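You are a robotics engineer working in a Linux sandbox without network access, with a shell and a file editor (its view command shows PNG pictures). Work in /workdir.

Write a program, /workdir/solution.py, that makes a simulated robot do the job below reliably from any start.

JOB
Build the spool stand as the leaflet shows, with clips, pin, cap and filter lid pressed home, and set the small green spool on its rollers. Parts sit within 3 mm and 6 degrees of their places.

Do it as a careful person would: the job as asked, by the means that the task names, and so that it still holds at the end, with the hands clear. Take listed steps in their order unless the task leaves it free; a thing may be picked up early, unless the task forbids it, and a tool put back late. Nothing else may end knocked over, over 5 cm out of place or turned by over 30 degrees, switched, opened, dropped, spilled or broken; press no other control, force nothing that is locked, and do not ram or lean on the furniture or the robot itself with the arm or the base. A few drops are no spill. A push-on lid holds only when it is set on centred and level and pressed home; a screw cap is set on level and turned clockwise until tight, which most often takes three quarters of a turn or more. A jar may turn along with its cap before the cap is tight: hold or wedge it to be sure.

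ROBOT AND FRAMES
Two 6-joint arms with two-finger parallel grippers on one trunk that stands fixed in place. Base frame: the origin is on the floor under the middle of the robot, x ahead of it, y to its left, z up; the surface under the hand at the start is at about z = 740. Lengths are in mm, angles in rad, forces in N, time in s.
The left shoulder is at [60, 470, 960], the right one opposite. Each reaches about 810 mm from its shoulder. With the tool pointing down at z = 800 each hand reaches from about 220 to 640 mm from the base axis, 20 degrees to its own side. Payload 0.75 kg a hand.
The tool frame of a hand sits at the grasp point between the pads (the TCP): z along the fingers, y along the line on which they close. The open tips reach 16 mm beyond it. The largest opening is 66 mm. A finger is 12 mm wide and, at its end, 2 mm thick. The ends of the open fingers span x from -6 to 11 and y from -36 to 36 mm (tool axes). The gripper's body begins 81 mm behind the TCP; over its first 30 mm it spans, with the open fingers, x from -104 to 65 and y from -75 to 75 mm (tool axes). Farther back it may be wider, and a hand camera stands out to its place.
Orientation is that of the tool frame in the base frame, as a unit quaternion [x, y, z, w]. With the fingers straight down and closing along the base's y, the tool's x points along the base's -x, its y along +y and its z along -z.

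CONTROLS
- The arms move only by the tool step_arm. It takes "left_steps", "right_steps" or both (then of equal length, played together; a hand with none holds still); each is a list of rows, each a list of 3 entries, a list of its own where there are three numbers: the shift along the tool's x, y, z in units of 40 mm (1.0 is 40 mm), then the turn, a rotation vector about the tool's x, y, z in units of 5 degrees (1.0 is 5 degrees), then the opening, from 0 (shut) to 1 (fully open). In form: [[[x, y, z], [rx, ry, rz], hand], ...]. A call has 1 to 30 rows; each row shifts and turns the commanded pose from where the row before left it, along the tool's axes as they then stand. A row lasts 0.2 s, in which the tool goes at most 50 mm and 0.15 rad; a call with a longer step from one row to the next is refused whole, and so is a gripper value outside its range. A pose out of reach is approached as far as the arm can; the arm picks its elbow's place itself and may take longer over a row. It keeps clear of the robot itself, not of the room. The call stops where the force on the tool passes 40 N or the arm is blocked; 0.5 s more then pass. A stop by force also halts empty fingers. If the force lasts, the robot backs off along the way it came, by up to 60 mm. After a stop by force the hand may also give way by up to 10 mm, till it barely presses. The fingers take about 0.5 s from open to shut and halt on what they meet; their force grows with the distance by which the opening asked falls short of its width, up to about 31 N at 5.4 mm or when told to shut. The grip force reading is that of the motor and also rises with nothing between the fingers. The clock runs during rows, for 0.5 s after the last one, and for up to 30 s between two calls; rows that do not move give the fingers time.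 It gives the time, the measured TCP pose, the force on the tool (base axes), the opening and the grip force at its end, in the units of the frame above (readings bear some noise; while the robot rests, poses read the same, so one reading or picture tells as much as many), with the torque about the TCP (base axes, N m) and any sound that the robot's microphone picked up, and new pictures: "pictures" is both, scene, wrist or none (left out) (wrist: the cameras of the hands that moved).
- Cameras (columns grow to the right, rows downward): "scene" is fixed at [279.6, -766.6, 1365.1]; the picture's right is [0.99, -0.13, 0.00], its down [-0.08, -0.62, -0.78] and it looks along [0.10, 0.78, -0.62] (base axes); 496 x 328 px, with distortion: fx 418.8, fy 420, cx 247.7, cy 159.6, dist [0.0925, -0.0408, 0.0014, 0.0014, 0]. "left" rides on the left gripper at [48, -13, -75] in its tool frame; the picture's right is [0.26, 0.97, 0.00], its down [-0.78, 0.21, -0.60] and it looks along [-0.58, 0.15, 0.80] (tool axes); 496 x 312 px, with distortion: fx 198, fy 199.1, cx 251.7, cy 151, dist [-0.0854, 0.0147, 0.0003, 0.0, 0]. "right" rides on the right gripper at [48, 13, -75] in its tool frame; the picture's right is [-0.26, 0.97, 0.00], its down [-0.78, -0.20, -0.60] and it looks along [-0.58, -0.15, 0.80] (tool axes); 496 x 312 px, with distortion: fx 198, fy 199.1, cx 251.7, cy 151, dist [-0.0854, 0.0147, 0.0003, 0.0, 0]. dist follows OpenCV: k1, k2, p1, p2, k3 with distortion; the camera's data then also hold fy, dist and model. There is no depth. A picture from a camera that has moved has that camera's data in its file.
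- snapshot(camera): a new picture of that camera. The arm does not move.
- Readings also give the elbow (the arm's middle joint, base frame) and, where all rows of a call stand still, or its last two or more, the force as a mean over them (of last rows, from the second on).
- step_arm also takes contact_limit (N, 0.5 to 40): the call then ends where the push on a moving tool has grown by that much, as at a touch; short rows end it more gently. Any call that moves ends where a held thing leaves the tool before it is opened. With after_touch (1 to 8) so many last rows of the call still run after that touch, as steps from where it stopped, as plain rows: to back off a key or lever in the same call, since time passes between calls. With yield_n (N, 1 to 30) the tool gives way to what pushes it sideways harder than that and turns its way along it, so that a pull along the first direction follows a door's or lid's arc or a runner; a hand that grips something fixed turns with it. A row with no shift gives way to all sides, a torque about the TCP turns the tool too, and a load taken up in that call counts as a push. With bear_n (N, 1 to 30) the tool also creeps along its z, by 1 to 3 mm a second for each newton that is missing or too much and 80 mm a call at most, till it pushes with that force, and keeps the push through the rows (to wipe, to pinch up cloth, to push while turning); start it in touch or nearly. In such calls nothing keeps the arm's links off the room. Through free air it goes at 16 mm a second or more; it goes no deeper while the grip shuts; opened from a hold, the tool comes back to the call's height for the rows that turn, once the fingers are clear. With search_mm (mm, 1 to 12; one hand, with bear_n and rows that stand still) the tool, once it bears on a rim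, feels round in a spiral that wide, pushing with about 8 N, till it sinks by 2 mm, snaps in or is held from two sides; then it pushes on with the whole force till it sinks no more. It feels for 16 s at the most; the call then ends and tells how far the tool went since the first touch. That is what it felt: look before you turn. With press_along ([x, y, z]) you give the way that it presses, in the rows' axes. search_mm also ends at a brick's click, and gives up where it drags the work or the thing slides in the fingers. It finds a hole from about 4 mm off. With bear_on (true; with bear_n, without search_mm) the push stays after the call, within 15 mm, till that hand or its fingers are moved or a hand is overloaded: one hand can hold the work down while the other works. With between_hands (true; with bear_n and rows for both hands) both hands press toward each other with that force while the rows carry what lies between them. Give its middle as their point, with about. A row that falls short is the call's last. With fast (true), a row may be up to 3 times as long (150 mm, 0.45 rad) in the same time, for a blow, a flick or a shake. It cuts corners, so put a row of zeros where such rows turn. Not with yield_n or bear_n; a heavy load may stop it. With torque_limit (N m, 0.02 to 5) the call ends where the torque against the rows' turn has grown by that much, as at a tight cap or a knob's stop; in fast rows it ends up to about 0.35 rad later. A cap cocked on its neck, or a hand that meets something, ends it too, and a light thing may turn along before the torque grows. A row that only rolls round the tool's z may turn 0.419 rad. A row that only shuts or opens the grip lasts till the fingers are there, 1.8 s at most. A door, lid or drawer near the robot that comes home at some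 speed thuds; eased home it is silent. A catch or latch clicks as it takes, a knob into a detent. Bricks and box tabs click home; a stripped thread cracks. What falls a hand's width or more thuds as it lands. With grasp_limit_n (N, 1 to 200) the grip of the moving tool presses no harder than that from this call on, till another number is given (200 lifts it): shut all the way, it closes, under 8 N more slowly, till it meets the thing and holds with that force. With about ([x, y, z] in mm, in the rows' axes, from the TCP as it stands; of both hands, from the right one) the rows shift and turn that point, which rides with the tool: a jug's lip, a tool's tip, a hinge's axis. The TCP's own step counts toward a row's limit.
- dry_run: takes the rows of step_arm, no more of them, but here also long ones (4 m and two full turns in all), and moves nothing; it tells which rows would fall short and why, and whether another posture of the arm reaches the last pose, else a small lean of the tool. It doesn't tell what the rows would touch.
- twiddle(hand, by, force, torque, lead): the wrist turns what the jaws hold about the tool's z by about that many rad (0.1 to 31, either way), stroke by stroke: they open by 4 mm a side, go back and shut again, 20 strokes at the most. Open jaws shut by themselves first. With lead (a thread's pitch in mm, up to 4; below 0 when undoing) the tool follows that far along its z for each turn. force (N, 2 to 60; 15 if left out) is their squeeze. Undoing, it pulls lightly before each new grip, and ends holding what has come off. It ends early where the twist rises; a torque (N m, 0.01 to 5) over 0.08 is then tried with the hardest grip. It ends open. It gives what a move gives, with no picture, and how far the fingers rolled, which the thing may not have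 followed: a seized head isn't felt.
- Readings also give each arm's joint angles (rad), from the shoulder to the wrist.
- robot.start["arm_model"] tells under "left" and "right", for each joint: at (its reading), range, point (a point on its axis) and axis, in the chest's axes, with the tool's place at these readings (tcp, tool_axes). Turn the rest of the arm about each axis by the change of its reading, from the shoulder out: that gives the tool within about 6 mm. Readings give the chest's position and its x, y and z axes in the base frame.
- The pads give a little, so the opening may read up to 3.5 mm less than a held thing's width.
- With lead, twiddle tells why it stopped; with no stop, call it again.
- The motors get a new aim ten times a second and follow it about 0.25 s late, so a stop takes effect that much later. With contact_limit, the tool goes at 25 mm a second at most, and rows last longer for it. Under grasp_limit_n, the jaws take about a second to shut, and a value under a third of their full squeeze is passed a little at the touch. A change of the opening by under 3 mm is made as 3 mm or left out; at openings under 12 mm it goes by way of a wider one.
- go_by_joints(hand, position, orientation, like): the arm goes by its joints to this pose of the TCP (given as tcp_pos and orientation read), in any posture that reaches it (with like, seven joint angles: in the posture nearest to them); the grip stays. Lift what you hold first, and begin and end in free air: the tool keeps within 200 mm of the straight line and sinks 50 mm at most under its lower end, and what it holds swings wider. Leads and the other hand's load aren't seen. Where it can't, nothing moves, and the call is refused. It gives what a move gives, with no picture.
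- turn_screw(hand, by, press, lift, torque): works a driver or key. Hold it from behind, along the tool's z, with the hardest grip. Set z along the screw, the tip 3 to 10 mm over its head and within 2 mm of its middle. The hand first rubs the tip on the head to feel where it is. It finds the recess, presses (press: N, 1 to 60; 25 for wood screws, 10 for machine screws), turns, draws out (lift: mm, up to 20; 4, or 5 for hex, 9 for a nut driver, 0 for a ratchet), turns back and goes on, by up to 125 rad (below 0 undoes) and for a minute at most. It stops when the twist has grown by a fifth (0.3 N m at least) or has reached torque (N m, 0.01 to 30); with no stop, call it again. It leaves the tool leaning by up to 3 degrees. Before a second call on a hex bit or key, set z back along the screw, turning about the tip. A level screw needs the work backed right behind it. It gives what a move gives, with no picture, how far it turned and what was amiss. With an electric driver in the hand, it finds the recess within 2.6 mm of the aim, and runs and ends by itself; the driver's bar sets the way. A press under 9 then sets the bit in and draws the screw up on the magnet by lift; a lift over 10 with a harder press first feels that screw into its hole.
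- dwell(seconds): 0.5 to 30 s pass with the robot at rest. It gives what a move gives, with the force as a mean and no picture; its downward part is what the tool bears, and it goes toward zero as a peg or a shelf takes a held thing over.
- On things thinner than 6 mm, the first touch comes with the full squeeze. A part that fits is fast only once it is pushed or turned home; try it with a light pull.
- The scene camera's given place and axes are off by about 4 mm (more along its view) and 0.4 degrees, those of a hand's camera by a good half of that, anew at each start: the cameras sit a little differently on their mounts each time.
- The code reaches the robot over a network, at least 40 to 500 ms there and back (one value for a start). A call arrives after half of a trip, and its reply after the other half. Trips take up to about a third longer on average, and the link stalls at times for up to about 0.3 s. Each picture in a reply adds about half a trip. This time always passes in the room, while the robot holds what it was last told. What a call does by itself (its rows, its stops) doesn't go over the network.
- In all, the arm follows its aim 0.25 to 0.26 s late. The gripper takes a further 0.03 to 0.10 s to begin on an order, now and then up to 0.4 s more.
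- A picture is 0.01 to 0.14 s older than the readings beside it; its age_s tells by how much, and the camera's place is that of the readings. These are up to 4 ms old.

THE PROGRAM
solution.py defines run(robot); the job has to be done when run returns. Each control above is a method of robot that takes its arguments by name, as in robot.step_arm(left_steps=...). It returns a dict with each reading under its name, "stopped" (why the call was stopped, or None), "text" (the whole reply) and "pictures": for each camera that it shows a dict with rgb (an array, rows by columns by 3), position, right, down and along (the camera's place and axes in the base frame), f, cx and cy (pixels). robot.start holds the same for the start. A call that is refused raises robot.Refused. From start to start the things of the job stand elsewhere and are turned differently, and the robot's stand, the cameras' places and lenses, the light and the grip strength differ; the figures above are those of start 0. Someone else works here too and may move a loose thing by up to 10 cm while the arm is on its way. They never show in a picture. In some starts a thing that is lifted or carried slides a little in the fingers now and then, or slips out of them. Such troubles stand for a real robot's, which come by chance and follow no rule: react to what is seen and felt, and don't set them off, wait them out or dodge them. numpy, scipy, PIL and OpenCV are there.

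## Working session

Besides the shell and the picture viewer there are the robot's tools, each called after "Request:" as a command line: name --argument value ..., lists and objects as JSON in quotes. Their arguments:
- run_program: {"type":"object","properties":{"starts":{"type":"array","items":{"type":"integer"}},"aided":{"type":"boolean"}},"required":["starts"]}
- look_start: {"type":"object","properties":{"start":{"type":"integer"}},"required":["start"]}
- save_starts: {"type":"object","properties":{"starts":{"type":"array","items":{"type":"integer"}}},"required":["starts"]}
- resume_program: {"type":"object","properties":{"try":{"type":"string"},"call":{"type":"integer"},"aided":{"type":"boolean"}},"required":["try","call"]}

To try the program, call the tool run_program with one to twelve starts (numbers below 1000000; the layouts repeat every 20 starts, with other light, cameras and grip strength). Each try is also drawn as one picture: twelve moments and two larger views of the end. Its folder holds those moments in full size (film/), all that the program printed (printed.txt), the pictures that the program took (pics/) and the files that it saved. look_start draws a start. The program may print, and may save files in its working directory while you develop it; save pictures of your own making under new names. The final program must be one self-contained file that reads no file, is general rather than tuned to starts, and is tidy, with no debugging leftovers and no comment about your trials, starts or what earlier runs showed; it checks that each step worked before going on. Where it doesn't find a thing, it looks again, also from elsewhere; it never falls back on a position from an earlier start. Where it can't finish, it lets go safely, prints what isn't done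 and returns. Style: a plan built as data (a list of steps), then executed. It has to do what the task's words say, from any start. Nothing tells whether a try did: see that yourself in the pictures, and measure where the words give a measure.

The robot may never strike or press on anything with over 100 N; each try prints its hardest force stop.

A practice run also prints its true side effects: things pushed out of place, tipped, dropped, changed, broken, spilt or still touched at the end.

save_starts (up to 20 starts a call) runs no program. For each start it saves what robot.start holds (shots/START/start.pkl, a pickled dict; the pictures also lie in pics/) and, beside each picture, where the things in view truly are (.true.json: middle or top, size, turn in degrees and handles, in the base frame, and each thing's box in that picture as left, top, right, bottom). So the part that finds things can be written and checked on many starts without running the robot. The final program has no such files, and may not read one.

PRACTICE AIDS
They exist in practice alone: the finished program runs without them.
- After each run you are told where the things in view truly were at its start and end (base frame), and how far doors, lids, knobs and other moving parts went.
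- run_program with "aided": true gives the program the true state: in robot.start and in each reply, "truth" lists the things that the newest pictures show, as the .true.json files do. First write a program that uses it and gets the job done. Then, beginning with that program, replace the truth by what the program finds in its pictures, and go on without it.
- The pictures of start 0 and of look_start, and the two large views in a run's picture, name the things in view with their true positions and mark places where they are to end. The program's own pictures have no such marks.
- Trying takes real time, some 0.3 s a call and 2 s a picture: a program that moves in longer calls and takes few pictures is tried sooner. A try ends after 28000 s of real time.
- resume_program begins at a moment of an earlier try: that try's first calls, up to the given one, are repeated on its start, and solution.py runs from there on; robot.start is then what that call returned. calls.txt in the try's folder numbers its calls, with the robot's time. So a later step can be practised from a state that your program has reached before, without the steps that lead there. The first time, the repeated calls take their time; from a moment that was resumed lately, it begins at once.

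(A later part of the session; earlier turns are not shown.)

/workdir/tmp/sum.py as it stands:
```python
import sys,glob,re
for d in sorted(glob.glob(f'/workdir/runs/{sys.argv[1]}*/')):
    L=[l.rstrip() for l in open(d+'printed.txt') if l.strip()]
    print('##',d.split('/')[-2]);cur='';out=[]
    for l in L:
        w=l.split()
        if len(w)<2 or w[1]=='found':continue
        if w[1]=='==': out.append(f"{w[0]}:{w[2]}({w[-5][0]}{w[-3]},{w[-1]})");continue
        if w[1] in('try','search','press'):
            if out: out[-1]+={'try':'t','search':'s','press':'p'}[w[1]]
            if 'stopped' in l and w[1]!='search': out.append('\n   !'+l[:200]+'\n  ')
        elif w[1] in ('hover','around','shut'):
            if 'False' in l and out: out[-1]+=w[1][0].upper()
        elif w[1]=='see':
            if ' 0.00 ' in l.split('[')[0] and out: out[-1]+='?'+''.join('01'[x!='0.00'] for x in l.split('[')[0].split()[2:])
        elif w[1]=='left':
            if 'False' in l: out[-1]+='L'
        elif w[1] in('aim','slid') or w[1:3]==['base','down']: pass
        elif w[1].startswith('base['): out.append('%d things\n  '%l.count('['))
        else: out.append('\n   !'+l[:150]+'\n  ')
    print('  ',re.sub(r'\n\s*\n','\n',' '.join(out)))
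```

Request:
run_program --starts '[20,21,23,24,26,27]' --aided true

```text
start 20: the program ran to its end; ended at 794 s after 343 calls; force stops 0; side effects: none; picture: runs/022_start20/film.png
truly, at the start (base frame, mm): spool stand base middle [432.0, 56.0, 750.0], turned 91.0 degrees; side cheek middle [369.0, 394.0, 770.0], turned -84.0 degrees; spool roller middle [399.0, 308.0, 758.0], turned -84.0 degrees; side cheek middle [428.0, 401.0, 770.0], turned -84.0 degrees; spool roller middle [405.0, 253.0, 758.0], turned -84.0 degrees; filter pot middle [434.0, -185.0, 761.0], turned -75.0 degrees; filter wad middle [452.0, -252.0, 759.0], turned -75.0 degrees; guide pulley middle [525.0, -233.0, 751.0], turned -75.0 degrees; small green spool middle [519.0, 357.0, 814.0], turned -84.0 degrees; axle clip middle [360.0, -199.0, 756.0], turned -75.0 degrees; axle clip middle [374.0, -252.0, 756.0], turned -75.0 degrees; axle clip middle [388.0, -305.0, 756.0], turned -75.0 degrees; axle clip middle [402.0, -358.0, 756.0], turned -75.0 degrees; filter lid middle [471.0, -325.0, 752.0], turned -75.0 degrees; pulley pin middle [507.0, -166.0, 764.0], turned -75.0 degrees; pin cap middle [543.0, -306.0, 751.0], turned -75.0 degrees
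truly, at the end (base frame, mm): spool stand base middle [417.0, -19.0, 750.0], turned -23.0 degrees; side cheek middle [360.0, -32.0, 772.0], turned -23.0 degrees; spool roller middle [409.0, -15.0, 780.0], turned -23.0 degrees; side cheek middle [387.0, 31.0, 772.0], turned 157.0 degrees; spool roller middle [339.0, 14.0, 780.0], turned 157.0 degrees; filter pot middle [465.0, -38.0, 763.0], turned -80.0 degrees; guide pulley middle [516.0, -238.0, 751.0], turned -74.0 degrees; small green spool middle [519.0, 358.0, 814.0], turned -84.0 degrees; axle clip middle [325.0, -17.0, 798.0], turned 159.0 degrees; axle clip middle [352.0, 46.0, 798.0], turned 157.0 degrees; axle clip middle [395.0, -46.0, 798.0], turned 157.0 degrees; axle clip middle [422.0, 16.0, 798.0], turned 156.0 degrees; filter lid middle [465.0, -38.0, 782.0], turned -48.0 degrees; pulley pin middle [493.0, -176.0, 764.0], turned -65.0 degrees; pin cap middle [535.0, -310.0, 751.0], turned -74.0 degrees; spool stand parts tray middle [460.0, 350.0, 746.0], turned -84.0 degrees






















































































































































































































































































































































































































































































































































































































































































































































































































































































































































































































































































































































































































































































































































































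











































































































































































































































































































































































































































































































































































































































































































































































































































































































































































































































































































































































































.

start 21: the program ran to its end; ended at 216 s after 100 calls; force stops 0; side effects: none; picture: runs/022_start21/film.png
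truly, at the start (base frame, mm): spool stand base middle [476.0, 100.0, 750.0], turned -74.0 degrees; side cheek middle [331.0, 474.0, 770.0], turned -85.0 degrees; spool roller middle [359.0, 387.0, 758.0], turned -85.0 degrees; side cheek middle [391.0, 479.0, 770.0], turned -85.0 degrees; spool roller middle [364.0, 333.0, 758.0], turned -85.0 degrees; filter pot middle [389.0, -148.0, 761.0], turned -75.0 degrees; filter wad middle [407.0, -215.0, 759.0], turned -75.0 degrees; guide pulley middle [480.0, -195.0, 751.0], turned -75.0 degrees; small green spool middle [480.0, 434.0, 814.0], turned -85.0 degrees; axle clip middle [315.0, -163.0, 756.0], turned -75.0 degrees; axle clip middle [330.0, -216.0, 756.0], turned -75.0 degrees; axle clip middle [344.0, -269.0, 756.0], turned -75.0 degrees; axle clip middle [359.0, -322.0, 756.0], turned -75.0 degrees; filter lid middle [427.0, -287.0, 752.0], turned -75.0 degrees; pulley pin middle [461.0, -128.0, 764.0], turned -75.0 degrees; pin cap middle [500.0, -267.0, 751.0], turned -75.0 degrees
truly, at the end (base frame, mm): spool stand base middle [391.0, 29.0, 750.0], turned -20.0 degrees; side cheek middle [335.0, 13.0, 772.0], turned -20.0 degrees; spool roller middle [382.0, 32.0, 780.0], turned -20.0 degrees; side cheek middle [359.0, 77.0, 772.0], turned 160.0 degrees; spool roller middle [311.0, 58.0, 780.0], turned 160.0 degrees; filter pot middle [389.0, -148.0, 761.0], turned -74.0 degrees; filter wad middle [408.0, -215.0, 759.0], turned -74.0 degrees; guide pulley middle [480.0, -195.0, 751.0], turned -74.0 degrees; small green spool middle [480.0, 434.0, 814.0], turned -85.0 degrees; axle clip middle [299.0, 26.0, 798.0], turned 160.0 degrees; axle clip middle [330.0, -216.0, 756.0], turned -74.0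 degrees; axle clip middle [345.0, -269.0, 756.0], turned -74.0 degrees; axle clip middle [359.0, -322.0, 756.0], turned -74.0 degrees; filter lid middle [428.0, -288.0, 752.0], turned -74.0 degrees; pulley pin middle [461.0, -128.0, 764.0], turned -74.0 degrees; pin cap middle [500.0, -268.0, 751.0], turned -74.0 degrees




























































































































































































































































































































































































































































































































































































































































































































































































































































































































































































































































































































































































































































































































































































































































































































































































































































































































































































































































































































































































































































































































































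





































































































































































































































































































































































































































.

start 23: the program ran to its end; ended at 326 s after 156 calls; force stops 0; side effects: none; picture: runs/022_start23/film.png
truly, at the start (base frame, mm): spool stand base middle [486.0, 37.0, 750.0], turned 67.0 degrees; side cheek middle [345.0, 430.0, 770.0], turned -87.0 degrees; spool roller middle [369.0, 342.0, 758.0], turned -87.0 degrees; side cheek middle [405.0, 433.0, 770.0], turned -87.0 degrees; spool roller middle [372.0, 287.0, 758.0], turned -87.0 degrees; filter pot middle [432.0, -186.0, 761.0], turned -80.0 degrees; filter wad middle [443.0, -255.0, 759.0], turned -80.0 degrees; guide pulley middle [517.0, -242.0, 751.0], turned -80.0 degrees; small green spool middle [493.0, 383.0, 814.0], turned -87.0 degrees; axle clip middle [357.0, -193.0, 756.0], turned -80.0 degrees; axle clip middle [366.0, -247.0, 756.0], turned -80.0 degrees; axle clip middle [375.0, -302.0, 756.0], turned -80.0 degrees; axle clip middle [384.0, -356.0, 756.0], turned -80.0 degrees; filter lid middle [456.0, -329.0, 752.0], turned -80.0 degrees; pulley pin middle [506.0, -173.0, 764.0], turned -80.0 degrees; pin cap middle [530.0, -316.0, 751.0], turned -80.0 degrees
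truly, at the end (base frame, mm): spool stand base middle [437.0, -6.0, 750.0], turned -26.0 degrees; side cheek middle [356.0, -54.0, 744.0], turned -24.0 degrees; spool roller middle [369.0, 342.0, 758.0], turned -87.0 degrees; spool roller middle [372.0, 287.0, 758.0], turned -87.0 degrees; filter pot middle [432.0, -186.0, 761.0], turned -80.0 degrees; filter wad middle [443.0, -255.0, 759.0], turned -80.0 degrees; guide pulley middle [517.0, -242.0, 751.0], turned -80.0 degrees; axle clip middle [357.0, -193.0, 756.0], turned -80.0 degrees; axle clip middle [366.0, -247.0, 756.0], turned -80.0 degrees; axle clip middle [375.0, -302.0, 756.0], turned -80.0 degrees; axle clip middle [384.0, -356.0, 756.0], turned -80.0 degrees; filter lid middle [456.0, -329.0, 752.0], turned -80.0 degrees; pulley pin middle [506.0, -173.0, 764.0], turned -80.0 degrees; pin cap middle [530.0, -316.0, 751.0], turned -80.0 degrees; spool stand parts tray middle [433.0, 379.0, 746.0], turned -87.0 degrees; spool stand fittings tray middle [450.0, -264.0, 748.0], turned -80.0 degrees



































































































































































































































































































































































































































































































































































































































































































































































































































































































































































































































































































































































































































































































































































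






























































































































































































































































































































































































































































































































































































































































































































































































































































































































































































































































































































































































































.

start 24: the program crashed; ended at 686 s after 271 calls; force stops 0; side effects: none; picture: runs/022_start24/film.png
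truly, at the start (base frame, mm): spool stand base middle [482.0, -9.0, 750.0], turned 106.0 degrees; side cheek middle [381.0, 361.0, 770.0], turned -93.0 degrees; spool roller middle [396.0, 271.0, 758.0], turned -93.0 degrees; side cheek middle [441.0, 358.0, 770.0], turned -93.0 degrees; spool roller middle [393.0, 216.0, 758.0], turned -93.0 degrees; filter pot middle [456.0, -255.0, 761.0], turned -98.0 degrees; filter wad middle [446.0, -325.0, 759.0], turned -98.0 degrees; guide pulley middle [520.0, -335.0, 751.0], turned -98.0 degrees; small green spool middle [523.0, 299.0, 814.0], turned -93.0 degrees; axle clip middle [383.0, -239.0, 756.0], turned -98.0 degrees; axle clip middle [375.0, -294.0, 756.0], turned -98.0 degrees; axle clip middle [367.0, -348.0, 756.0], turned -98.0 degrees; axle clip middle [359.0, -403.0, 756.0], turned -98.0 degrees; filter lid middle [435.0, -399.0, 752.0], turned -98.0 degrees; pin cap middle [509.0, -410.0, 751.0], turned -98.0 degrees; spool stand fittings tray middle [449.0, -335.0, 748.0], turned -98.0 degrees
truly, at the end (base frame, mm): spool stand base middle [367.0, -40.0, 750.0], turned -84.0 degrees; side cheek middle [329.0, 4.0, 772.0], turned -84.0 degrees; spool roller middle [365.0, -30.0, 780.0], turned 96.0 degrees; side cheek middle [396.0, 11.0, 772.0], turned 96.0 degrees; spool roller middle [359.0, 45.0, 780.0], turned -84.0 degrees; filter pot middle [372.0, -90.0, 763.0], turned -73.0 degrees; guide pulley middle [517.0, -337.0, 751.0], turned -98.0 degrees; small green spool middle [523.0, 300.0, 814.0], turned -93.0 degrees; axle clip middle [325.0, 42.0, 798.0], turned -85.0 degrees; axle clip middle [393.0, 49.0, 798.0], turned 95.0 degrees; axle clip middle [332.0, -34.0, 798.0], turned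 -85.0 degrees; axle clip middle [400.0, -26.0, 798.0], turned -85.0 degrees; filter lid middle [372.0, -90.0, 782.0], turned -54.0 degrees; pulley pin middle [318.0, -214.0, 744.0], turned -30.0 degrees; pin cap middle [506.0, -411.0, 751.0], turned -98.0 degrees; spool stand parts tray middle [463.0, 304.0, 746.0], turned -94.0 degrees

207 shut 34.6 33.3 True 0.75 [0.0 -0.0 0.1 | 0.1 -0.5 0.3]
209 see 0.99 0.75 [-4.3 -1.1 40.8 | -0.5 0.1 0.1] in hand [-0.2 -0.1 0.0 | 0.3 -0.7 -0.3]
210 see 1.00 0.70 [-0.2 -1.2 10.0 | -0.5 -0.1 0.2] in hand [-0.2 -0.0 0.1 | 0.4 -0.7 -0.3]
211 try [-0.6 1.0 0.4 | 0.4 0.0 0.0] [-0.8 -0.1  5.8] 
212 press 0 [0.3 1.9 0.5 | 0.3 -0.0 0.0] [-3.2 -3.4  6. ] 
213 press 8 [0.5 1.0 -1.6 | 0.3 -0.1 0.0] [ 3.8  6.5 12.9] heard: snap
216 left True 0.91 [-0.9 0.4 0.2 | 2.9 1.8 0.0] snapped
216 == pin in its hole right price 5 lean 0/0
217 hover True 0.43 [0.7 0.6 -0.1 | 0.0 -0.0 2.9]
218 around True 0.42 [2.1 0.2 2.2 | 0.1 -0.3 2.0]
220 shut 6.4 33.0 True 0.63 [-0.1 -0.2 -0.4 | -0.1 0.1 3.1]
222 see 0.99 0.00 [1.0 2.0 45.7 | -0.1 -0.0 0.3] in hand [0.3 -0.4 0.4 | 0.0 0.1 -3.1]
223 see 0.94 0.00 [-0.5 0.1 23.9 | 0.0 -0.2 0.0] in hand [0.3 -0.4 0.4 | 0.0 0.1 -3.1]
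224 try [0.9 1.7 14.3 | 0.7 -0.5 0.1] [-1.   0.3 12. ] 
226 see 0.96 0.00 [0.5 0.5 20.5 | 0.0 -0.2 -0.2] in hand [0.3 -0.4 0.4 | 0.0 0.1 -3.1]
227 try [1.4 1.4 14.1 | 0.4 -0.5 0.0] [-5.7 -3.6  9.8] 
228 search [-5.6 -7.4 6.8 | 0.1 -0.0 0.0] [ 0.1  0.6 10.3] the right tool went since the first touch: [-6.6, -8.8, -7.5] / stopped in row 2 (right ha
230 forget pin [ 371.1 -151.1  753. ]
pin in its hole, attempt 1: the part is not in the fingers
258 found cheek [ 283.1 -271.7  744. ] 0.35
266 forget base [368.4 -42.6 760.1]
271 found holder [446.6 314.7 744. ] 0.37
271 found holder [383.9 316.7 744. ] 0.34
Traceback (most recent call last):
  File "solution.py", line 1849, in run
    carry_out(shop, undone[0], sum(step.part is undone[0].part for step in undone))
    ~~~~~~~~~^^^^^^^^^^^^^^^^^^^^^^^^^^^^^^^^^^^^^^^^^^^^^^^^^^^^^^^^^^^^^^^^^^^^^^
  File "solution.py", line 1831, in carry_out
    return fitting.run()
           ~~~~~~~~~~~^^
  File "solution.py", line 1479, in run
    self.choose()
    ~~~~~~~~~~~^^
  File "solution.py", line 1512, in choose
    ways = [way for hand in self.shop.hands.values() for way in self.ways(hand) if np.isfinite(way[0])]
                                                                ~~~~~~~~~^^^^^^
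  File "solution.py", line 1505, in ways
    T = self.shop.base.pose @ seat @ grip
        ^^^^^^^^^^^^^^^^^^^
AttributeError: 'NoneType' object has no attribute 'pose'

start 26: the program ran to its end; ended at 1321 s after 520 calls; force stops 0; side effects: stand clip1 on the floor; picture: runs/022_start26/film.png
truly, at the start (base frame, mm): spool stand base middle [450.0, 57.0, 750.0], turned 21.0 degrees; side cheek middle [402.0, 399.0, 770.0], turned -88.0 degrees; spool roller middle [425.0, 311.0, 758.0], turned -88.0 degrees; side cheek middle [461.0, 401.0, 770.0], turned -88.0 degrees; spool roller middle [427.0, 256.0, 758.0], turned -88.0 degrees; filter pot middle [485.0, -136.0, 761.0], turned -96.0 degrees; filter wad middle [478.0, -206.0, 759.0], turned -96.0 degrees; guide pulley middle [553.0, -214.0, 751.0], turned -96.0 degrees; small green spool middle [548.0, 351.0, 814.0], turned -88.0 degrees; axle clip middle [411.0, -123.0, 756.0], turned -96.0 degrees; axle clip middle [406.0, -178.0, 756.0], turned -96.0 degrees; axle clip middle [400.0, -233.0, 756.0], turned -96.0 degrees; axle clip middle [394.0, -288.0, 756.0], turned -96.0 degrees; filter lid middle [470.0, -280.0, 752.0], turned -96.0 degrees; pulley pin middle [560.0, -144.0, 764.0], turned -96.0 degrees; pin cap middle [545.0, -288.0, 751.0], turned -96.0 degrees
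truly, at the end (base frame, mm): spool stand base middle [450.0, 57.0, 750.0], turned 21.0 degrees; side cheek middle [418.0, 8.0, 772.0], turned 21.0 degrees; spool roller middle [370.0, 25.0, 780.0], turned -159.0 degrees; side cheek middle [393.0, 72.0, 772.0], turned 21.0 degrees; spool roller middle [441.0, 54.0, 780.0], turned -159.0 degrees; filter pot middle [485.0, -136.0, 761.0], turned -96.0 degrees; filter wad middle [478.0, -206.0, 759.0], turned -96.0 degrees; guide pulley middle [553.0, -213.0, 751.0], turned -96.0 degrees; small green spool middle [557.0, 344.0, 814.0], turned -82.0 degrees; axle clip middle [382.0, -5.0, 798.0], turned -160.0 degrees; axle clip middle [358.0, 58.0, 798.0], turned 19.0 degrees; axle clip middle [453.0, 22.0, 798.0], turned -159.0 degrees; filter lid middle [470.0, -280.0, 752.0], turned -96.0 degrees; pulley pin middle [562.0, -144.0, 764.0], turned -96.0 degrees; pin cap middle [545.0, -288.0, 751.0], turned -96.0 degrees; spool stand parts tray middle [488.0, 343.0, 746.0], turned -88.0 degrees























































































































































































































































































































































































































































































































































































































































































































































































































































































































































































































































































































































































































































































































































































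










































































































































































































































































































































































































































































































































































































































































































































































































































































































































































































































































































































































































.

start 27: the program crashed; ended at 907 s after 398 calls; force stops 4, the hardest at 41 N; side effects: none; picture: runs/022_start27/film.png
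truly, at the start (base frame, mm): spool stand base middle [428.0, -7.0, 750.0], turned 112.0 degrees; side cheek middle [311.0, 330.0, 770.0], turned -78.0 degrees; spool roller middle [349.0, 247.0, 758.0], turned -78.0 degrees; side cheek middle [369.0, 342.0, 770.0], turned -78.0 degrees; spool roller middle [361.0, 193.0, 758.0], turned -78.0 degrees; filter pot middle [410.0, -217.0, 761.0], turned -83.0 degrees; filter wad middle [419.0, -287.0, 759.0], turned -83.0 degrees; guide pulley middle [494.0, -277.0, 751.0], turned -83.0 degrees; small green spool middle [464.0, 308.0, 814.0], turned -78.0 degrees; axle clip middle [335.0, -222.0, 756.0], turned -83.0 degrees; axle clip middle [342.0, -277.0, 756.0], turned -83.0 degrees; axle clip middle [350.0, -331.0, 756.0], turned -83.0 degrees; axle clip middle [357.0, -386.0, 756.0], turned -83.0 degrees; filter lid middle [429.0, -361.0, 752.0], turned -83.0 degrees; pulley pin middle [485.0, -208.0, 764.0], turned -83.0 degrees; pin cap middle [504.0, -351.0, 751.0], turned -83.0 degrees
truly, at the end (base frame, mm): spool stand base middle [381.0, -23.0, 750.0], turned -22.0 degrees; side cheek middle [324.0, -37.0, 772.0], turned -22.0 degrees; spool roller middle [372.0, -19.0, 780.0], turned -22.0 degrees; side cheek middle [349.0, 26.0, 772.0], turned 159.0 degrees; spool roller middle [301.0, 9.0, 780.0], turned 159.0 degrees; filter pot middle [429.0, -42.0, 763.0], turned -73.0 degrees; guide pulley middle [492.0, -280.0, 751.0], turned -83.0 degrees; small green spool middle [463.0, 309.0, 814.0], turned -78.0 degrees; axle clip middle [289.0, -23.0, 798.0], turned 158.0 degrees; axle clip middle [314.0, 40.0, 798.0], turned 157.0 degrees; axle clip middle [359.0, -51.0, 798.0], turned 158.0 degrees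; axle clip middle [385.0, 13.0, 798.0], turned 158.0 degrees; filter lid middle [429.0, -42.0, 782.0], turned -40.0 degrees; pulley pin middle [476.0, -53.0, 764.0], turned 130.0 degrees; pin cap middle [501.0, -354.0, 751.0], turned -83.0 degrees; spool stand fittings tray middle [423.0, -299.0, 748.0], turned -83.0 degrees
0.6 | -0.4 -0.0 1.3]
353 aim [0.9 1.4 9.8 | 0.2 -0.5 -0.0]
354 aim [0.5 -0.6 6.7 | -0.0 -0.0 -0.1]
355 aim [1.8 0.8 9.7 | 0.3 -0.3 -0.0]
356 press 0 [1.5 0.7 6.2 | 0.3 -0.3 0.0] [3.5 2.3 9.7] 
357 press 8 [1.9 1.0 6.2 | 0.2 -0.7 0.2] [-0.7 -1.8 14.8] 
358 press 14 [2.1 1.1 6.1 | 0.1 -1.0 0.1] [ 7.2  4.9 18.9] 
359 press 20 [2.1 1.1 6.0 | 0.1 -1.0 0.1] [-5.5 -4.4 23.4] 
360 press 26 [2.5 0.8 5.8 | -0.4 -1.0 0.4] [-13.5 -10.9  27.8] 
361 press 32 [1.7 0.2 6.5 | -0.4 -0.8 0.5] [-13.5 -12.5   0.2] stopped in row 3 (right hand): the force on the tool passed its limit at 40 N (the readings are from after the stop); the commanded pose is now the measured one
362 press 34 [2.6 0.7 5.5 | -0.6 -1.1 0.2] [-9.7 -8.9 34.9] 
363 press 34 [2.8 0.9 5.5 | -0.6 -1.1 0.6] [10.1 11.7 36.7] 
365 see 0.93 0.00 [1.0 2.5 23.2 | 0.5 -0.7 0.3] in hand [-3.1 0.3 -0.6 | -0.4 -0.0 1.3]
366 aim [-0.4 -2.9 17.4 | -0.3 0.1 -0.1]
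367 aim [2.2 0.1 21.4 | 0.6 -0.5 -0.1]
368 aim [1.5 0.5 21.0 | 0.5 -0.5 -0.1]
369 try [-2.1 -2.9 6.8 | -0.4 0.5 0.1] [-14.3 -13.5   1.7] 
370 press 0 [-1.6 -3.0 5.8 | -0.4 0.6 -0.0] [-10.8  -9.   10.2] 
371 press 8 [-0.5 -1.9 5.4 | -0.4 0.5 -0.2] [-7.5 -7.6 19.2] 
372 press 14 [0.9 -0.8 5.5 | -0.3 -0.2 0.2] [ 7.9  6.2 15. ] 
373 press 20 [0.0 -2.7 -8.1 | -0.8 0.3 0.1] [-2.  -1.3 18.3] 
375 forget pin [474.7 -66.5 738.3]
pin in its hole, attempt 1: the part is not in the fingers
394 forget base [381.7 -25.7 760.2]
398 found holder [259.9 -30.1 744. ] 0.32
Traceback (most recent call last):
  File "solution.py", line 1849, in run
    carry_out(shop, undone[0], sum(step.part is undone[0].part for step in undone))
    ~~~~~~~~~^^^^^^^^^^^^^^^^^^^^^^^^^^^^^^^^^^^^^^^^^^^^^^^^^^^^^^^^^^^^^^^^^^^^^^
  File "solution.py", line 1831, in carry_out
    return fitting.run()
           ~~~~~~~~~~~^^
  File "solution.py", line 1479, in run
    self.choose()
    ~~~~~~~~~~~^^
  File "solution.py", line 1512, in choose
    ways = [way for hand in self.shop.hands.values() for way in self.ways(hand) if np.isfinite(way[0])]
                                                                ~~~~~~~~~^^^^^^
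  File "solution.py", line 1505, in ways
    T = self.shop.base.pose @ seat @ grip
        ^^^^^^^^^^^^^^^^^^^
AttributeError: 'NoneType' object has no attribute 'pose'
```

```bash
cd /workdir; python3 tmp/sum.py 022
```

```text
## 022_start20
   17 things
   ! 18 route 36 [433.   59.9  91.6] [425.  -12.1 -23.4] 53 -> 11 36 left
   ! 19 route 36 [433.2  59.8  91.6] [425.2 -12.2 -23.4] 53 -> 11 36 left
   ! 35 route 5 [419.4 -14.5 -22.3] [427.4  -6.5 -22.3] 10 -> 14 5 right
   35:cheek(l3,0/0)AS 
   ! 43 forget cheek [282.2 136.  743.9]
   !cheek in its slot, attempt 1: the part is not in the fingers
   44:cheek(l4,0/0)tp 57:cheek(l8,10/10)?01tpptpptppptpppptpppptpppptpppptpppptppp 126:roller(l2,0/0)tp 142:roller(l8,0/5)tp 156:clip(r22,0/0)tppp 172:clip(r52,25/25) 
   !179 base unseen 0.25
   !182 base unseen 0.00
   !185 base unseen 0.00
  ?011tpppp 200:clip(r22,0/0)?011tpppp 221:clip(r58,30/30)?011t?011tpppp 240:filter(r24,5/5)tp 255:wad(r67,5/5)tp 268:lid(r13,5/5)tppp 284:pin(r13,10/10)S 
   !292 forget pin [ 509.9 -162.5  743.8]
   !pin in its hole, attempt 1: the part is not in the fingers
   !pin in its hole, attempt 2: the part is nowhere to be seen
   !Giving up: the part is nowhere to be seen. Not done: pin in its hole, pulley on the pin, cap on the pin, spool on the rollers.
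  
## 022_start21
   16 things
   ! 18 route 37 [481.4  92.2 -75. ] [377.4  12.2 -20. ] 104 -> 8 37 left
   ! 31 route 12 [393.7  23.3 -21. ] [377.7  -8.7  -6. ] 14 -> 9 12 left
   31:cheek(l3,0/0)tp 45:cheek(l8,10/10)tp 57:roller(l2,0/0)tp 68:roller(l6,0/0)tp 82:clip(r22,0/0)tpppp 
   !clip over an axle, attempt 1: no hand reaches both the part and its place
   !Giving up: no hand reaches both the part and its place. Not done: clip over an axle, clip over an axle, clip over an axle, filter pot in its hole, wad
  
## 022_start23
   16 things
   ! 18 route 37 [488.5  40.1  68.1] [424.5 -15.9 -26.9] 101 -> 10 37 left
   ! 19 route 37 [488.8  39.7  68. ] [424.8 -16.3 -27. ] 101 -> 10 37 left
   ! 32 route 7 [439.2  -2.9 -25.7] [423.2 -18.9 -25.7] 16 -> 8 7 right
   32:cheek(l4,0/0)tpptpptppptppppttpppptpppptpppptt 
   !cheek in its slot, attempt 1: the part does not go home
   112:cheek(l3,0/0)H 
   !113 forget cheek [382.9  -8.8 769.9]
   !cheek in its slot, attempt 2: the part is no longer where it was
   115:cheek(l2,0/0)AS 
   !122 forget cheek [281.   97.7 744. ]
   !cheek in its slot, attempt 3: the part is not in the fingers
   129:cheek(r2,0/0)HAS 
   !139 forget cheek [360.3 -54.3 744. ]
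   !cheek in its slot, attempt 4: the part is not in the fingers
   145:cheek(r2,0/0)HAS 
   !153 forget cheek [362.3 -55.  744. ]
   !cheek in its slot, attempt 5: the part is not in the fingers
   !Giving up: the part is not in the fingers. Not done: cheek in its slot, cheek in its slot, roller in its notches, roller in its notches, clip over an 
  
## 022_start24
   16 things
   ! 18 route 60 [482.5 -15.2 105.5] [354.5 -55.2 285.5] 51 -> 2 33 left
   ! 31 route 29 [ 423.4  -22.9 -144.1] [359.4 -54.9 -74.1] 96 -> 3 29 right
   ! 43 route 7 [368.  -45.2 -85.4] [352.  -61.2 -85.4] 11 -> 4 7 right
   43:cheek(l3,0/0)tttp 62:cheek(l10,0/0)?01tp 76:roller(l2,0/0)tp 89:roller(l8,0/5)tp 100:clip(r20,0/0) 
   !106 base unseen 0.00
   !108 base unseen 0.00
   !110 base unseen 0.00
  ?011tppp 122:clip(r33,10/10)tpp 138:clip(r21,0/0)tppp 157:clip(r21,0/0)tppp 172:filter(r18,0/0)tp 187:wad(r64,0/0)tp 201:lid(r11,0/0)tpp 216:pin(r5,0/0)?10?10t?10ts 
   !230 forget pin [ 371.1 -151.1  753. ]
   !pin in its hole, attempt 1: the part is not in the fingers
   !266 forget base [368.4 -42.6 760.1]
   !Traceback (most recent call last):
   !  File "<frozen runpy>", line 203, in _run_module_as_main
   !  File "<frozen runpy>", line 88, in _run_code
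   !    got = runpy.run_path("solution.py")["run"](Robot())
   !  File "solution.py", line 1849, in run
   !    carry_out(shop, undone[0], sum(step.part is undone[0].part for step in undone))
   !  File "solution.py", line 1831, in carry_out
   !    return fitting.run()
   !  File "solution.py", line 1479, in run
   !  File "solution.py", line 1512, in choose
   !    ways = [way for hand in self.shop.hands.values() for way in self.ways(hand) if np.isfinite(way[0])]
   !  File "solution.py", line 1505, in ways
   !    T = self.shop.base.pose @ seat @ grip
   !AttributeError: 'NoneType' object has no attribute 'pose'
  
## 022_start26
   16 things
   ! 18 route 23 [438.2  55.   24.1] [406.2 -25.   -5.9] 54 -> 12 23 left
   ! 19 base unseen 0.00
   ! 22 forget base [438.2  55.  759.8]
   ! 26 route 22 [437.   62.6  21.9] [413.    6.6 -23.1] 56 -> 13 22 left
   ! 27 base unseen 0.00
   ! 30 forget base [437.   62.6 759.9]
   ! 34 route 24 [439.4  66.5  21.9] [407.4   2.5 -23.1] 58 -> 11 24 left
   ! 35 base unseen 0.00
   ! 38 forget base [439.4  66.5 759.9]
   ! 48 route 24 [442.1  55.1  23.6] [402.1  -0.9 -21.4] 55 -> 9 24 left
   ! 49 base unseen 0.00
   ! 50 route 24 [440.3  65.2  21.6] [408.3   1.2 -23.4] 58 -> 11 24 left
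   ! 51 base unseen 0.00
   ! 52 route 24 [440.3  64.5  21.6] [408.3   0.5 -23.4] 58 -> 10 24 left
   ! 53 base unseen 0.00
   ! 54 route 24 [440.3  63.9  21.5] [408.3  -0.1 -23.5] 57 -> 10 24 left
   ! 55 base unseen 0.00
   56:cheek(l4,0/0)HAS 
   ! 64 forget cheek [266.9 376.4 744. ]
   !cheek in its slot, attempt 1: the part is not in the fingers
   65:cheek(l4,0/0) 
   ! 73 base unseen 0.00
   ! 75 base unseen 0.00
   ! 77 base unseen 0.00
  ?01t?01t?01tt?01t?01t?01tttt 
   !cheek in its slot, attempt 2: the part does not go home
   119:cheek(r6,5/5)S 
   !129 forget cheek [393.5   7.9 774.1]
   !cheek in its slot, attempt 3: the part is not in the fingers
   136:cheek(l3,0/0)HAS 
   !142 forget cheek [278.6 119.3 744. ]
   !cheek in its slot, attempt 4: the part is not in the fingers
   148:cheek(r5,5/5)tp 164:cheek(l4,0/0)tp 183:roller(l1,0/0)tp 198:roller(l1,0/0)tp 211:clip(r20,0/0)tpppp 230:clip(r30,5/5)tpppp?001ppppppppptpppppppppppp?011pppppp?011tpppppp?011pppppp?011pppppp?011tpppppp 
   !clip over an axle, attempt 1: the part does not go home
   330:clip(l22,0/0)H 
   !333 forget clip [364.2  62.3 798.5]
   !clip over an axle, attempt 2: the part is no longer where it was
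   386:clip(r30,5/5)?011tppp 
   !406 forget cheek [ 283.7 -257.   744. ]
   452:clip(r38,15/15)tpp 
   !472 forget cheek [ 283.9 -259.7  744. ]
   !clip over an axle, attempt 1: the part is nowhere to be seen
   !Giving up: the part is nowhere to be seen. Not done: clip over an axle, filter pot in its hole, wad in the pot, lid on the pot, pin in its hole, pulle
  
## 022_start27
   16 things
   ! 18 route 38 [429.1 -10.3 111.9] [381.1 -26.3 -23.1] 36 -> 0 38 left
   ! 38 route 9 [384.8 -38.9  -5.5] [384.8 -22.9 -25.5] 11 -> 0 9 right
   ! 53 route 3 [381.5 -25.2 -21.3] [381.5 -25.2 -21.3] 0 -> 0 3 right
   53:cheek(l2,0/0)ttttttp 89:cheek(l9,10/10)?01t?01tp 111:roller(l3,0/0)tpptpp?10tpp 141:roller(l5,0/0)tp 154:clip(r22,0/0)ttppp 177:clip(r22,0/0)tppp 192:clip(r22,0/0)tpp 206:clip(r23,0/0) 
   !212 base unseen 0.00
   !214 base unseen 0.00
   !216 base unseen 0.00
  ?011tpppp?011ppp 236:filter(r18,0/0)ttpptp 261:wad(r64,0/0)tp 276:lid(r11,0/0)ttpp 294:pin(r6,0/0)?10?10t?10tspppppp?10ppppp 
   !323 press 26 [2.4 2.5 6.7 | 0.2 -1.2 0.7] [-12.8 -11.7   0.2] stopped in row 3 (right hand): the force on the tool passed its limit at 40 N (the readings are from after the stop); the commanded pose i
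  pp?10tpppppppp 
   !337 press 34 [3.3 1.3 6.6 | -0.5 -1.2 0.6] [-13.5 -12.    1.8] stopped in row 3 (right hand): the force on the tool passed its limit at 41 N (the readings are from after the stop); the commanded pose 
  ?10ppppppp 
   !349 press 34 [5.4 3.8 5.8 | -0.0 -1.5 0.4] [-10.8 -10.    0.6] stopped in row 3 (right hand): the force on the tool passed its limit at 40 N (the readings are from after the stop); the commanded pose 
  p?10pppppp 
   !361 press 32 [1.7 0.2 6.5 | -0.4 -0.8 0.5] [-13.5 -12.5   0.2] stopped in row 3 (right hand): the force on the tool passed its limit at 40 N (the readings are from after the stop); the commanded pose 
  pp?10tpppp 
   !375 forget pin [474.7 -66.5 738.3]
   !pin in its hole, attempt 1: the part is not in the fingers
   !394 forget base [381.7 -25.7 760.2]
   !Traceback (most recent call last):
   !  File "<frozen runpy>", line 203, in _run_module_as_main
   !  File "<frozen runpy>", line 88, in _run_code
   !    got = runpy.run_path("solution.py")["run"](Robot())
   !  File "solution.py", line 1849, in run
   !    carry_out(shop, undone[0], sum(step.part is undone[0].part for step in undone))
   !  File "solution.py", line 1831, in carry_out
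   !    return fitting.run()
   !  File "solution.py", line 1479, in run
   !  File "solution.py", line 1512, in choose
   !    ways = [way for hand in self.shop.hands.values() for way in self.ways(hand) if np.isfinite(way[0])]
   !  File "solution.py", line 1505, in ways
   !    T = self.shop.base.pose @ seat @ grip
   !AttributeError: 'NoneType' object has no attribute 'pose'
  
```

```bash
cd /workdir && sed -i "s/print('\\\\n' \* 2500 + '.')/print('.' + '\\\\n' * 2500)/" dev/harness.py && tail -2 dev/harness.py; grep -h "found cheek\|found base\|found holder" runs/022_start2{0,3,6}/printed.txt | head -30 | tr '\n' ';'; cat > tmp/grid.py <<'E'
import sys,cv2,numpy as np,glob
cols=int(sys.argv[1]);k=1320/cols/992
ims=[]
for n in sys.argv[2:]:
    if not n.isdigit(): d=n;continue
    f=sorted(glob.glob(f'/workdir/runs/{d}/v{int(n):04d}_*.jpg'))[-1]
    im=cv2.resize(cv2.imread(f),None,fx=k,fy=k,interpolation=cv2.INTER_AREA)
    cv2.putText(im,d[9:]+' '+f.split('/')[-1][1:-4],(4,14),0,0.5,(0,255,255),1);ims.append(im)
while len(ims)%cols: ims.append(ims[0]*0)
cv2.imwrite('/workdir/tmp/m.png',np.vstack([np.hstack(ims[i:i+cols]) for i in range(0,len(ims),cols)]))
E
grep -n "" runs/022_start20/printed.txt | sed -n '18,34p' | cut -c1-140; python3 tmp/grid.py 3 022_start20 37 179 182 022_start26 4 19 22 022_start24 106 108 022_start27 212
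```

```text
        pass
    print('.' + '\n' * 2500)
  6 found base [436.   57.2 760. ] 0.97;  6 found holder [ 513.6 -159.   744. ] 0.61; 13 found cheek [282.4 125.1 744. ] 0.36; 16 found cheek [363.9 398.  744. ] 0.77; 16 found cheek [422.3 404.7 743.9] 0.65;  6 found base [499.4  28.1 760. ] 0.99;  6 found holder [ 520.6 -175.3  744. ] 0.57; 16 found cheek [342.2 431.7 744. ] 0.91; 16 found cheek [402.  435.7 744. ] 0.68;115 found cheek [285.8  88.4 744. ] 0.35;129 found cheek [360.3 -54.3 744. ] 0.39;145 found cheek [362.3 -55.  744. ] 0.34;  6 found base [435.4  68.4 760. ] 0.94;  8 found holder [ 553.1 -131.5  744. ] 0.38; 16 found cheek [386.8 403.9 744.3] 0.70; 16 found cheek [262.3 377.8 744. ] 0.45; 16 found cheek [455.8 404.  744. ] 0.63; 26 found base [437.   62.6 759.9] 0.76; 34 found base [439.4  66.5 759.9] 0.75; 48 found base [442.1  55.1 760.5] 0.77;136 found cheek [278.6 119.3 744. ] 0.31;148 found cheek [418.4  -0.5 744. ] 0.85;360 found cheek [ 283.8 -257.3  744. ] 0.49;422 found cheek [ 283.9 -259.5  744. ] 0.44;488 found cheek [ 284.2 -261.3  744. ] 0.47;18: 18 base[433.   59.9] clip[ 393.6 -301.9] clip[ 379.1 -248.7] clip[ 364.6 -195.4] pot[ 438.4 -180.7] wad[ 456.7 -248.2] holder[ 510.8 -16
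19: 18 route 36 [433.   59.9  91.6] [425.  -12.1 -23.4] 53 -> 11 36 left
20: 19 route 36 [433.2  59.8  91.6] [425.2 -12.2 -23.4] 53 -> 11 36 left
21: 27 base down [1.1 -1.4 0.5 | -0.1 0.0 -0.3]
22: 32 slid [1.8 4.4 0.4 | -0.7 0.4 -1.6] [-8.1 16.5  2.3] 
23: 35 route 5 [419.4 -14.5 -22.3] [427.4  -6.5 -22.3] 10 -> 14 5 right
24: 35 == cheek in its slot left price 3 lean 0/0
25: 36 hover True 0.85 [-1.1 10.5 -0.1 | 0.0 -0.2 0.3]
26: 37 around False 0.36 [2.5 -1.8 -0.1 | -0.2 -0.2 0.0]
27: 41 shut 0.0 16.4 False 0.29 [0.1 0.8 -0.2 | -0.0 0.0 -0.4]
28: 43 forget cheek [282.2 136.  743.9]
29:cheek in its slot, attempt 1: the part is not in the fingers
30: 44 == cheek in its slot left price 4 lean 0/0
31: 45 hover True 0.64 [0.2 0.4 -0.2 | -0.0 0.2 -0.0]
32: 46 around True 0.84 [2.0 -0.5 1.4 | -0.0 0.0 -0.1]
33: 48 shut 6.6 23.0 True 0.89 [0.3 0.3 0.1 | 0.2 -0.3 -0.1]
34: 50 see 1.00 0.95 [-2.1 4.0 45.3 | 0.7 -0.3 -0.1] in hand [0.4 0.6 0.0 | -0.4 -0.0 0.1]Traceback (most recent call last):
  File "/workdir/tmp/grid.py", line 6, in <module>
    f=sorted(glob.glob(f'/workdir/runs/{d}/v{int(n):04d}_*.jpg'))[-1]
      ~~~~~~~~~~~~~~~~~~~~~~~~~~~~~~~~~~~~~~~~~~~~~~~~~~~~~~~~~~~^^^^
IndexError: list index out of range
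```

View /workdir/tmp/m.png

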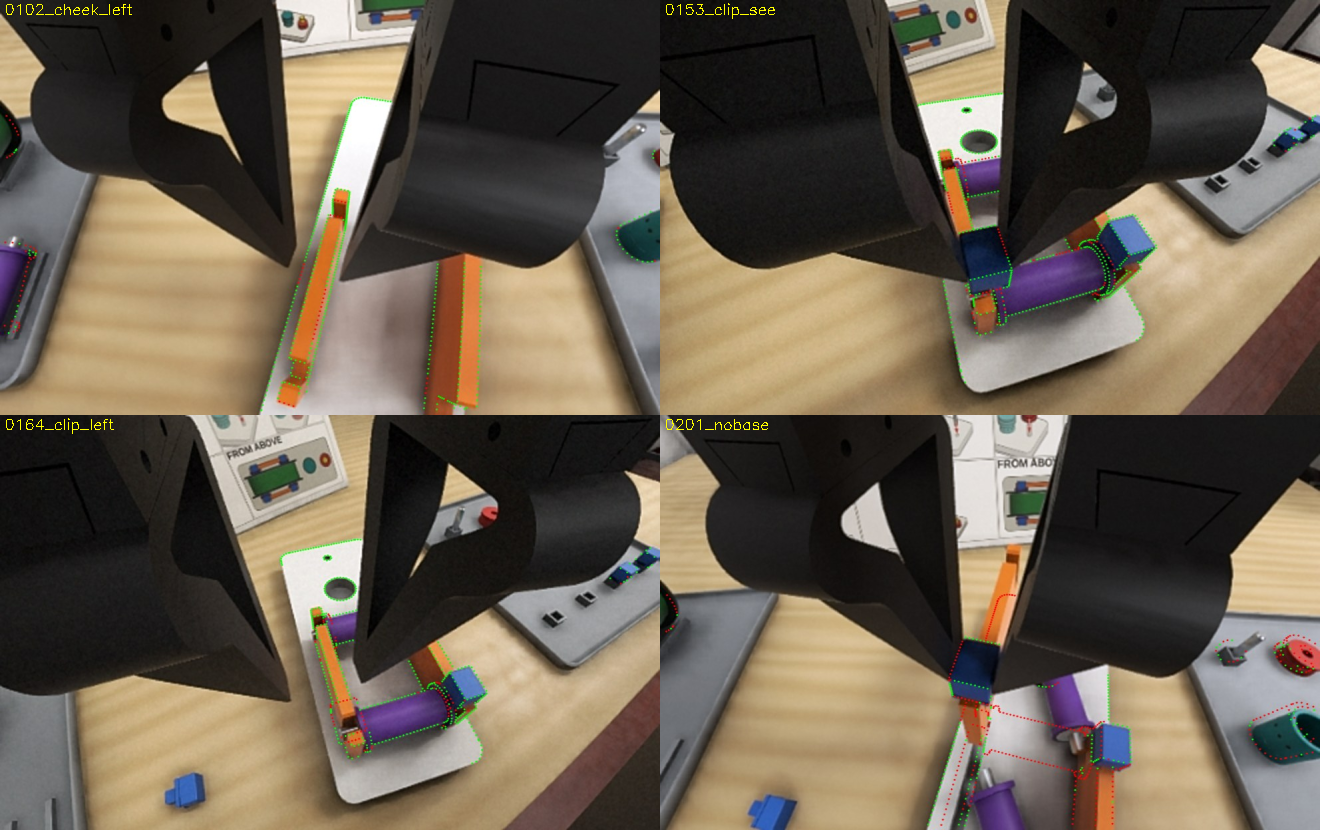

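```bash
cd /workdir && python3 tmp/grid.py 3 022_start20 36 179 182 022_start26 6 19 22 022_start24 106 108 022_start27 212
```

```text
Traceback (most recent call last):
  File "/workdir/tmp/grid.py", line 6, in <module>
    f=sorted(glob.glob(f'/workdir/runs/{d}/v{int(n):04d}_*.jpg'))[-1]
      ~~~~~~~~~~~~~~~~~~~~~~~~~~~~~~~~~~~~~~~~~~~~~~~~~~~~~~~~~~~^^^^
IndexError: list index out of range
```

View /workdir/tmp/m.png

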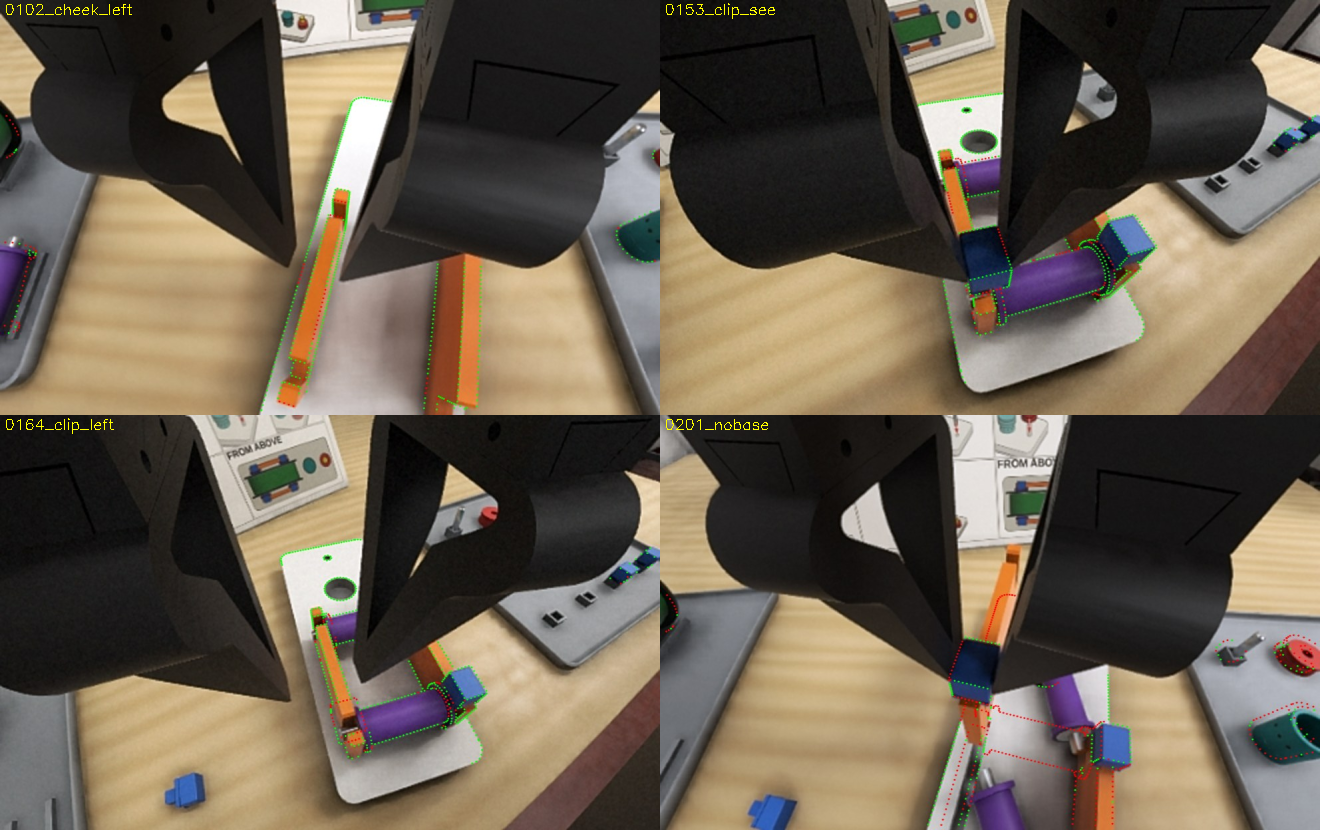

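```bash
cd /workdir && ls && wc -l src/* dev/* && cat build.sh && ls runs | tail -12
```

```text
build.sh
dev
dev_base.py
dev_draw.py
dev_kin.py
dev_plot.py
dev_vis.py
old
pics
runs
shots
solution.py
src
start0
tmp
tools_montage.py
    79 src/a_head.py
    32 src/b_colour.py
   162 src/c_solid.py
    49 src/d_shapes.py
   202 src/e_view.py
    54 src/f_arm.py
   113 src/g_belief.py
   169 src/h_hand.py
   188 src/i_sight.py
    62 src/j_ground.py
    95 src/k_plan.py
   257 src/l_shop.py
   201 src/m_fit.py
    42 src/z_main.py
    45 dev/e1.py
    35 dev/e2.py
    46 dev/e3.py
    24 dev/e4.py
    28 dev/e5.py
    24 dev/e6.py
    59 dev/e7.py
    61 dev/e8.py
   152 dev/harness.py
  2179 total
#!/bin/bash
# build.sh [experiment.py | final]
cd /workdir
if [ "$1" = final ]; then cat src/[a-z]*.py | grep -v '# dev$' > solution.py
else cat src/[a-y]*.py dev/harness.py src/z_main.py $1 > solution.py; fi
python3 -c "import ast;ast.parse(open('solution.py').read())" && wc -l solution.py
017_start2
018_start2
019_start2
020_start2
021_start2
021_start5
022_start20
022_start21
022_start23
022_start24
022_start26
022_start27
```

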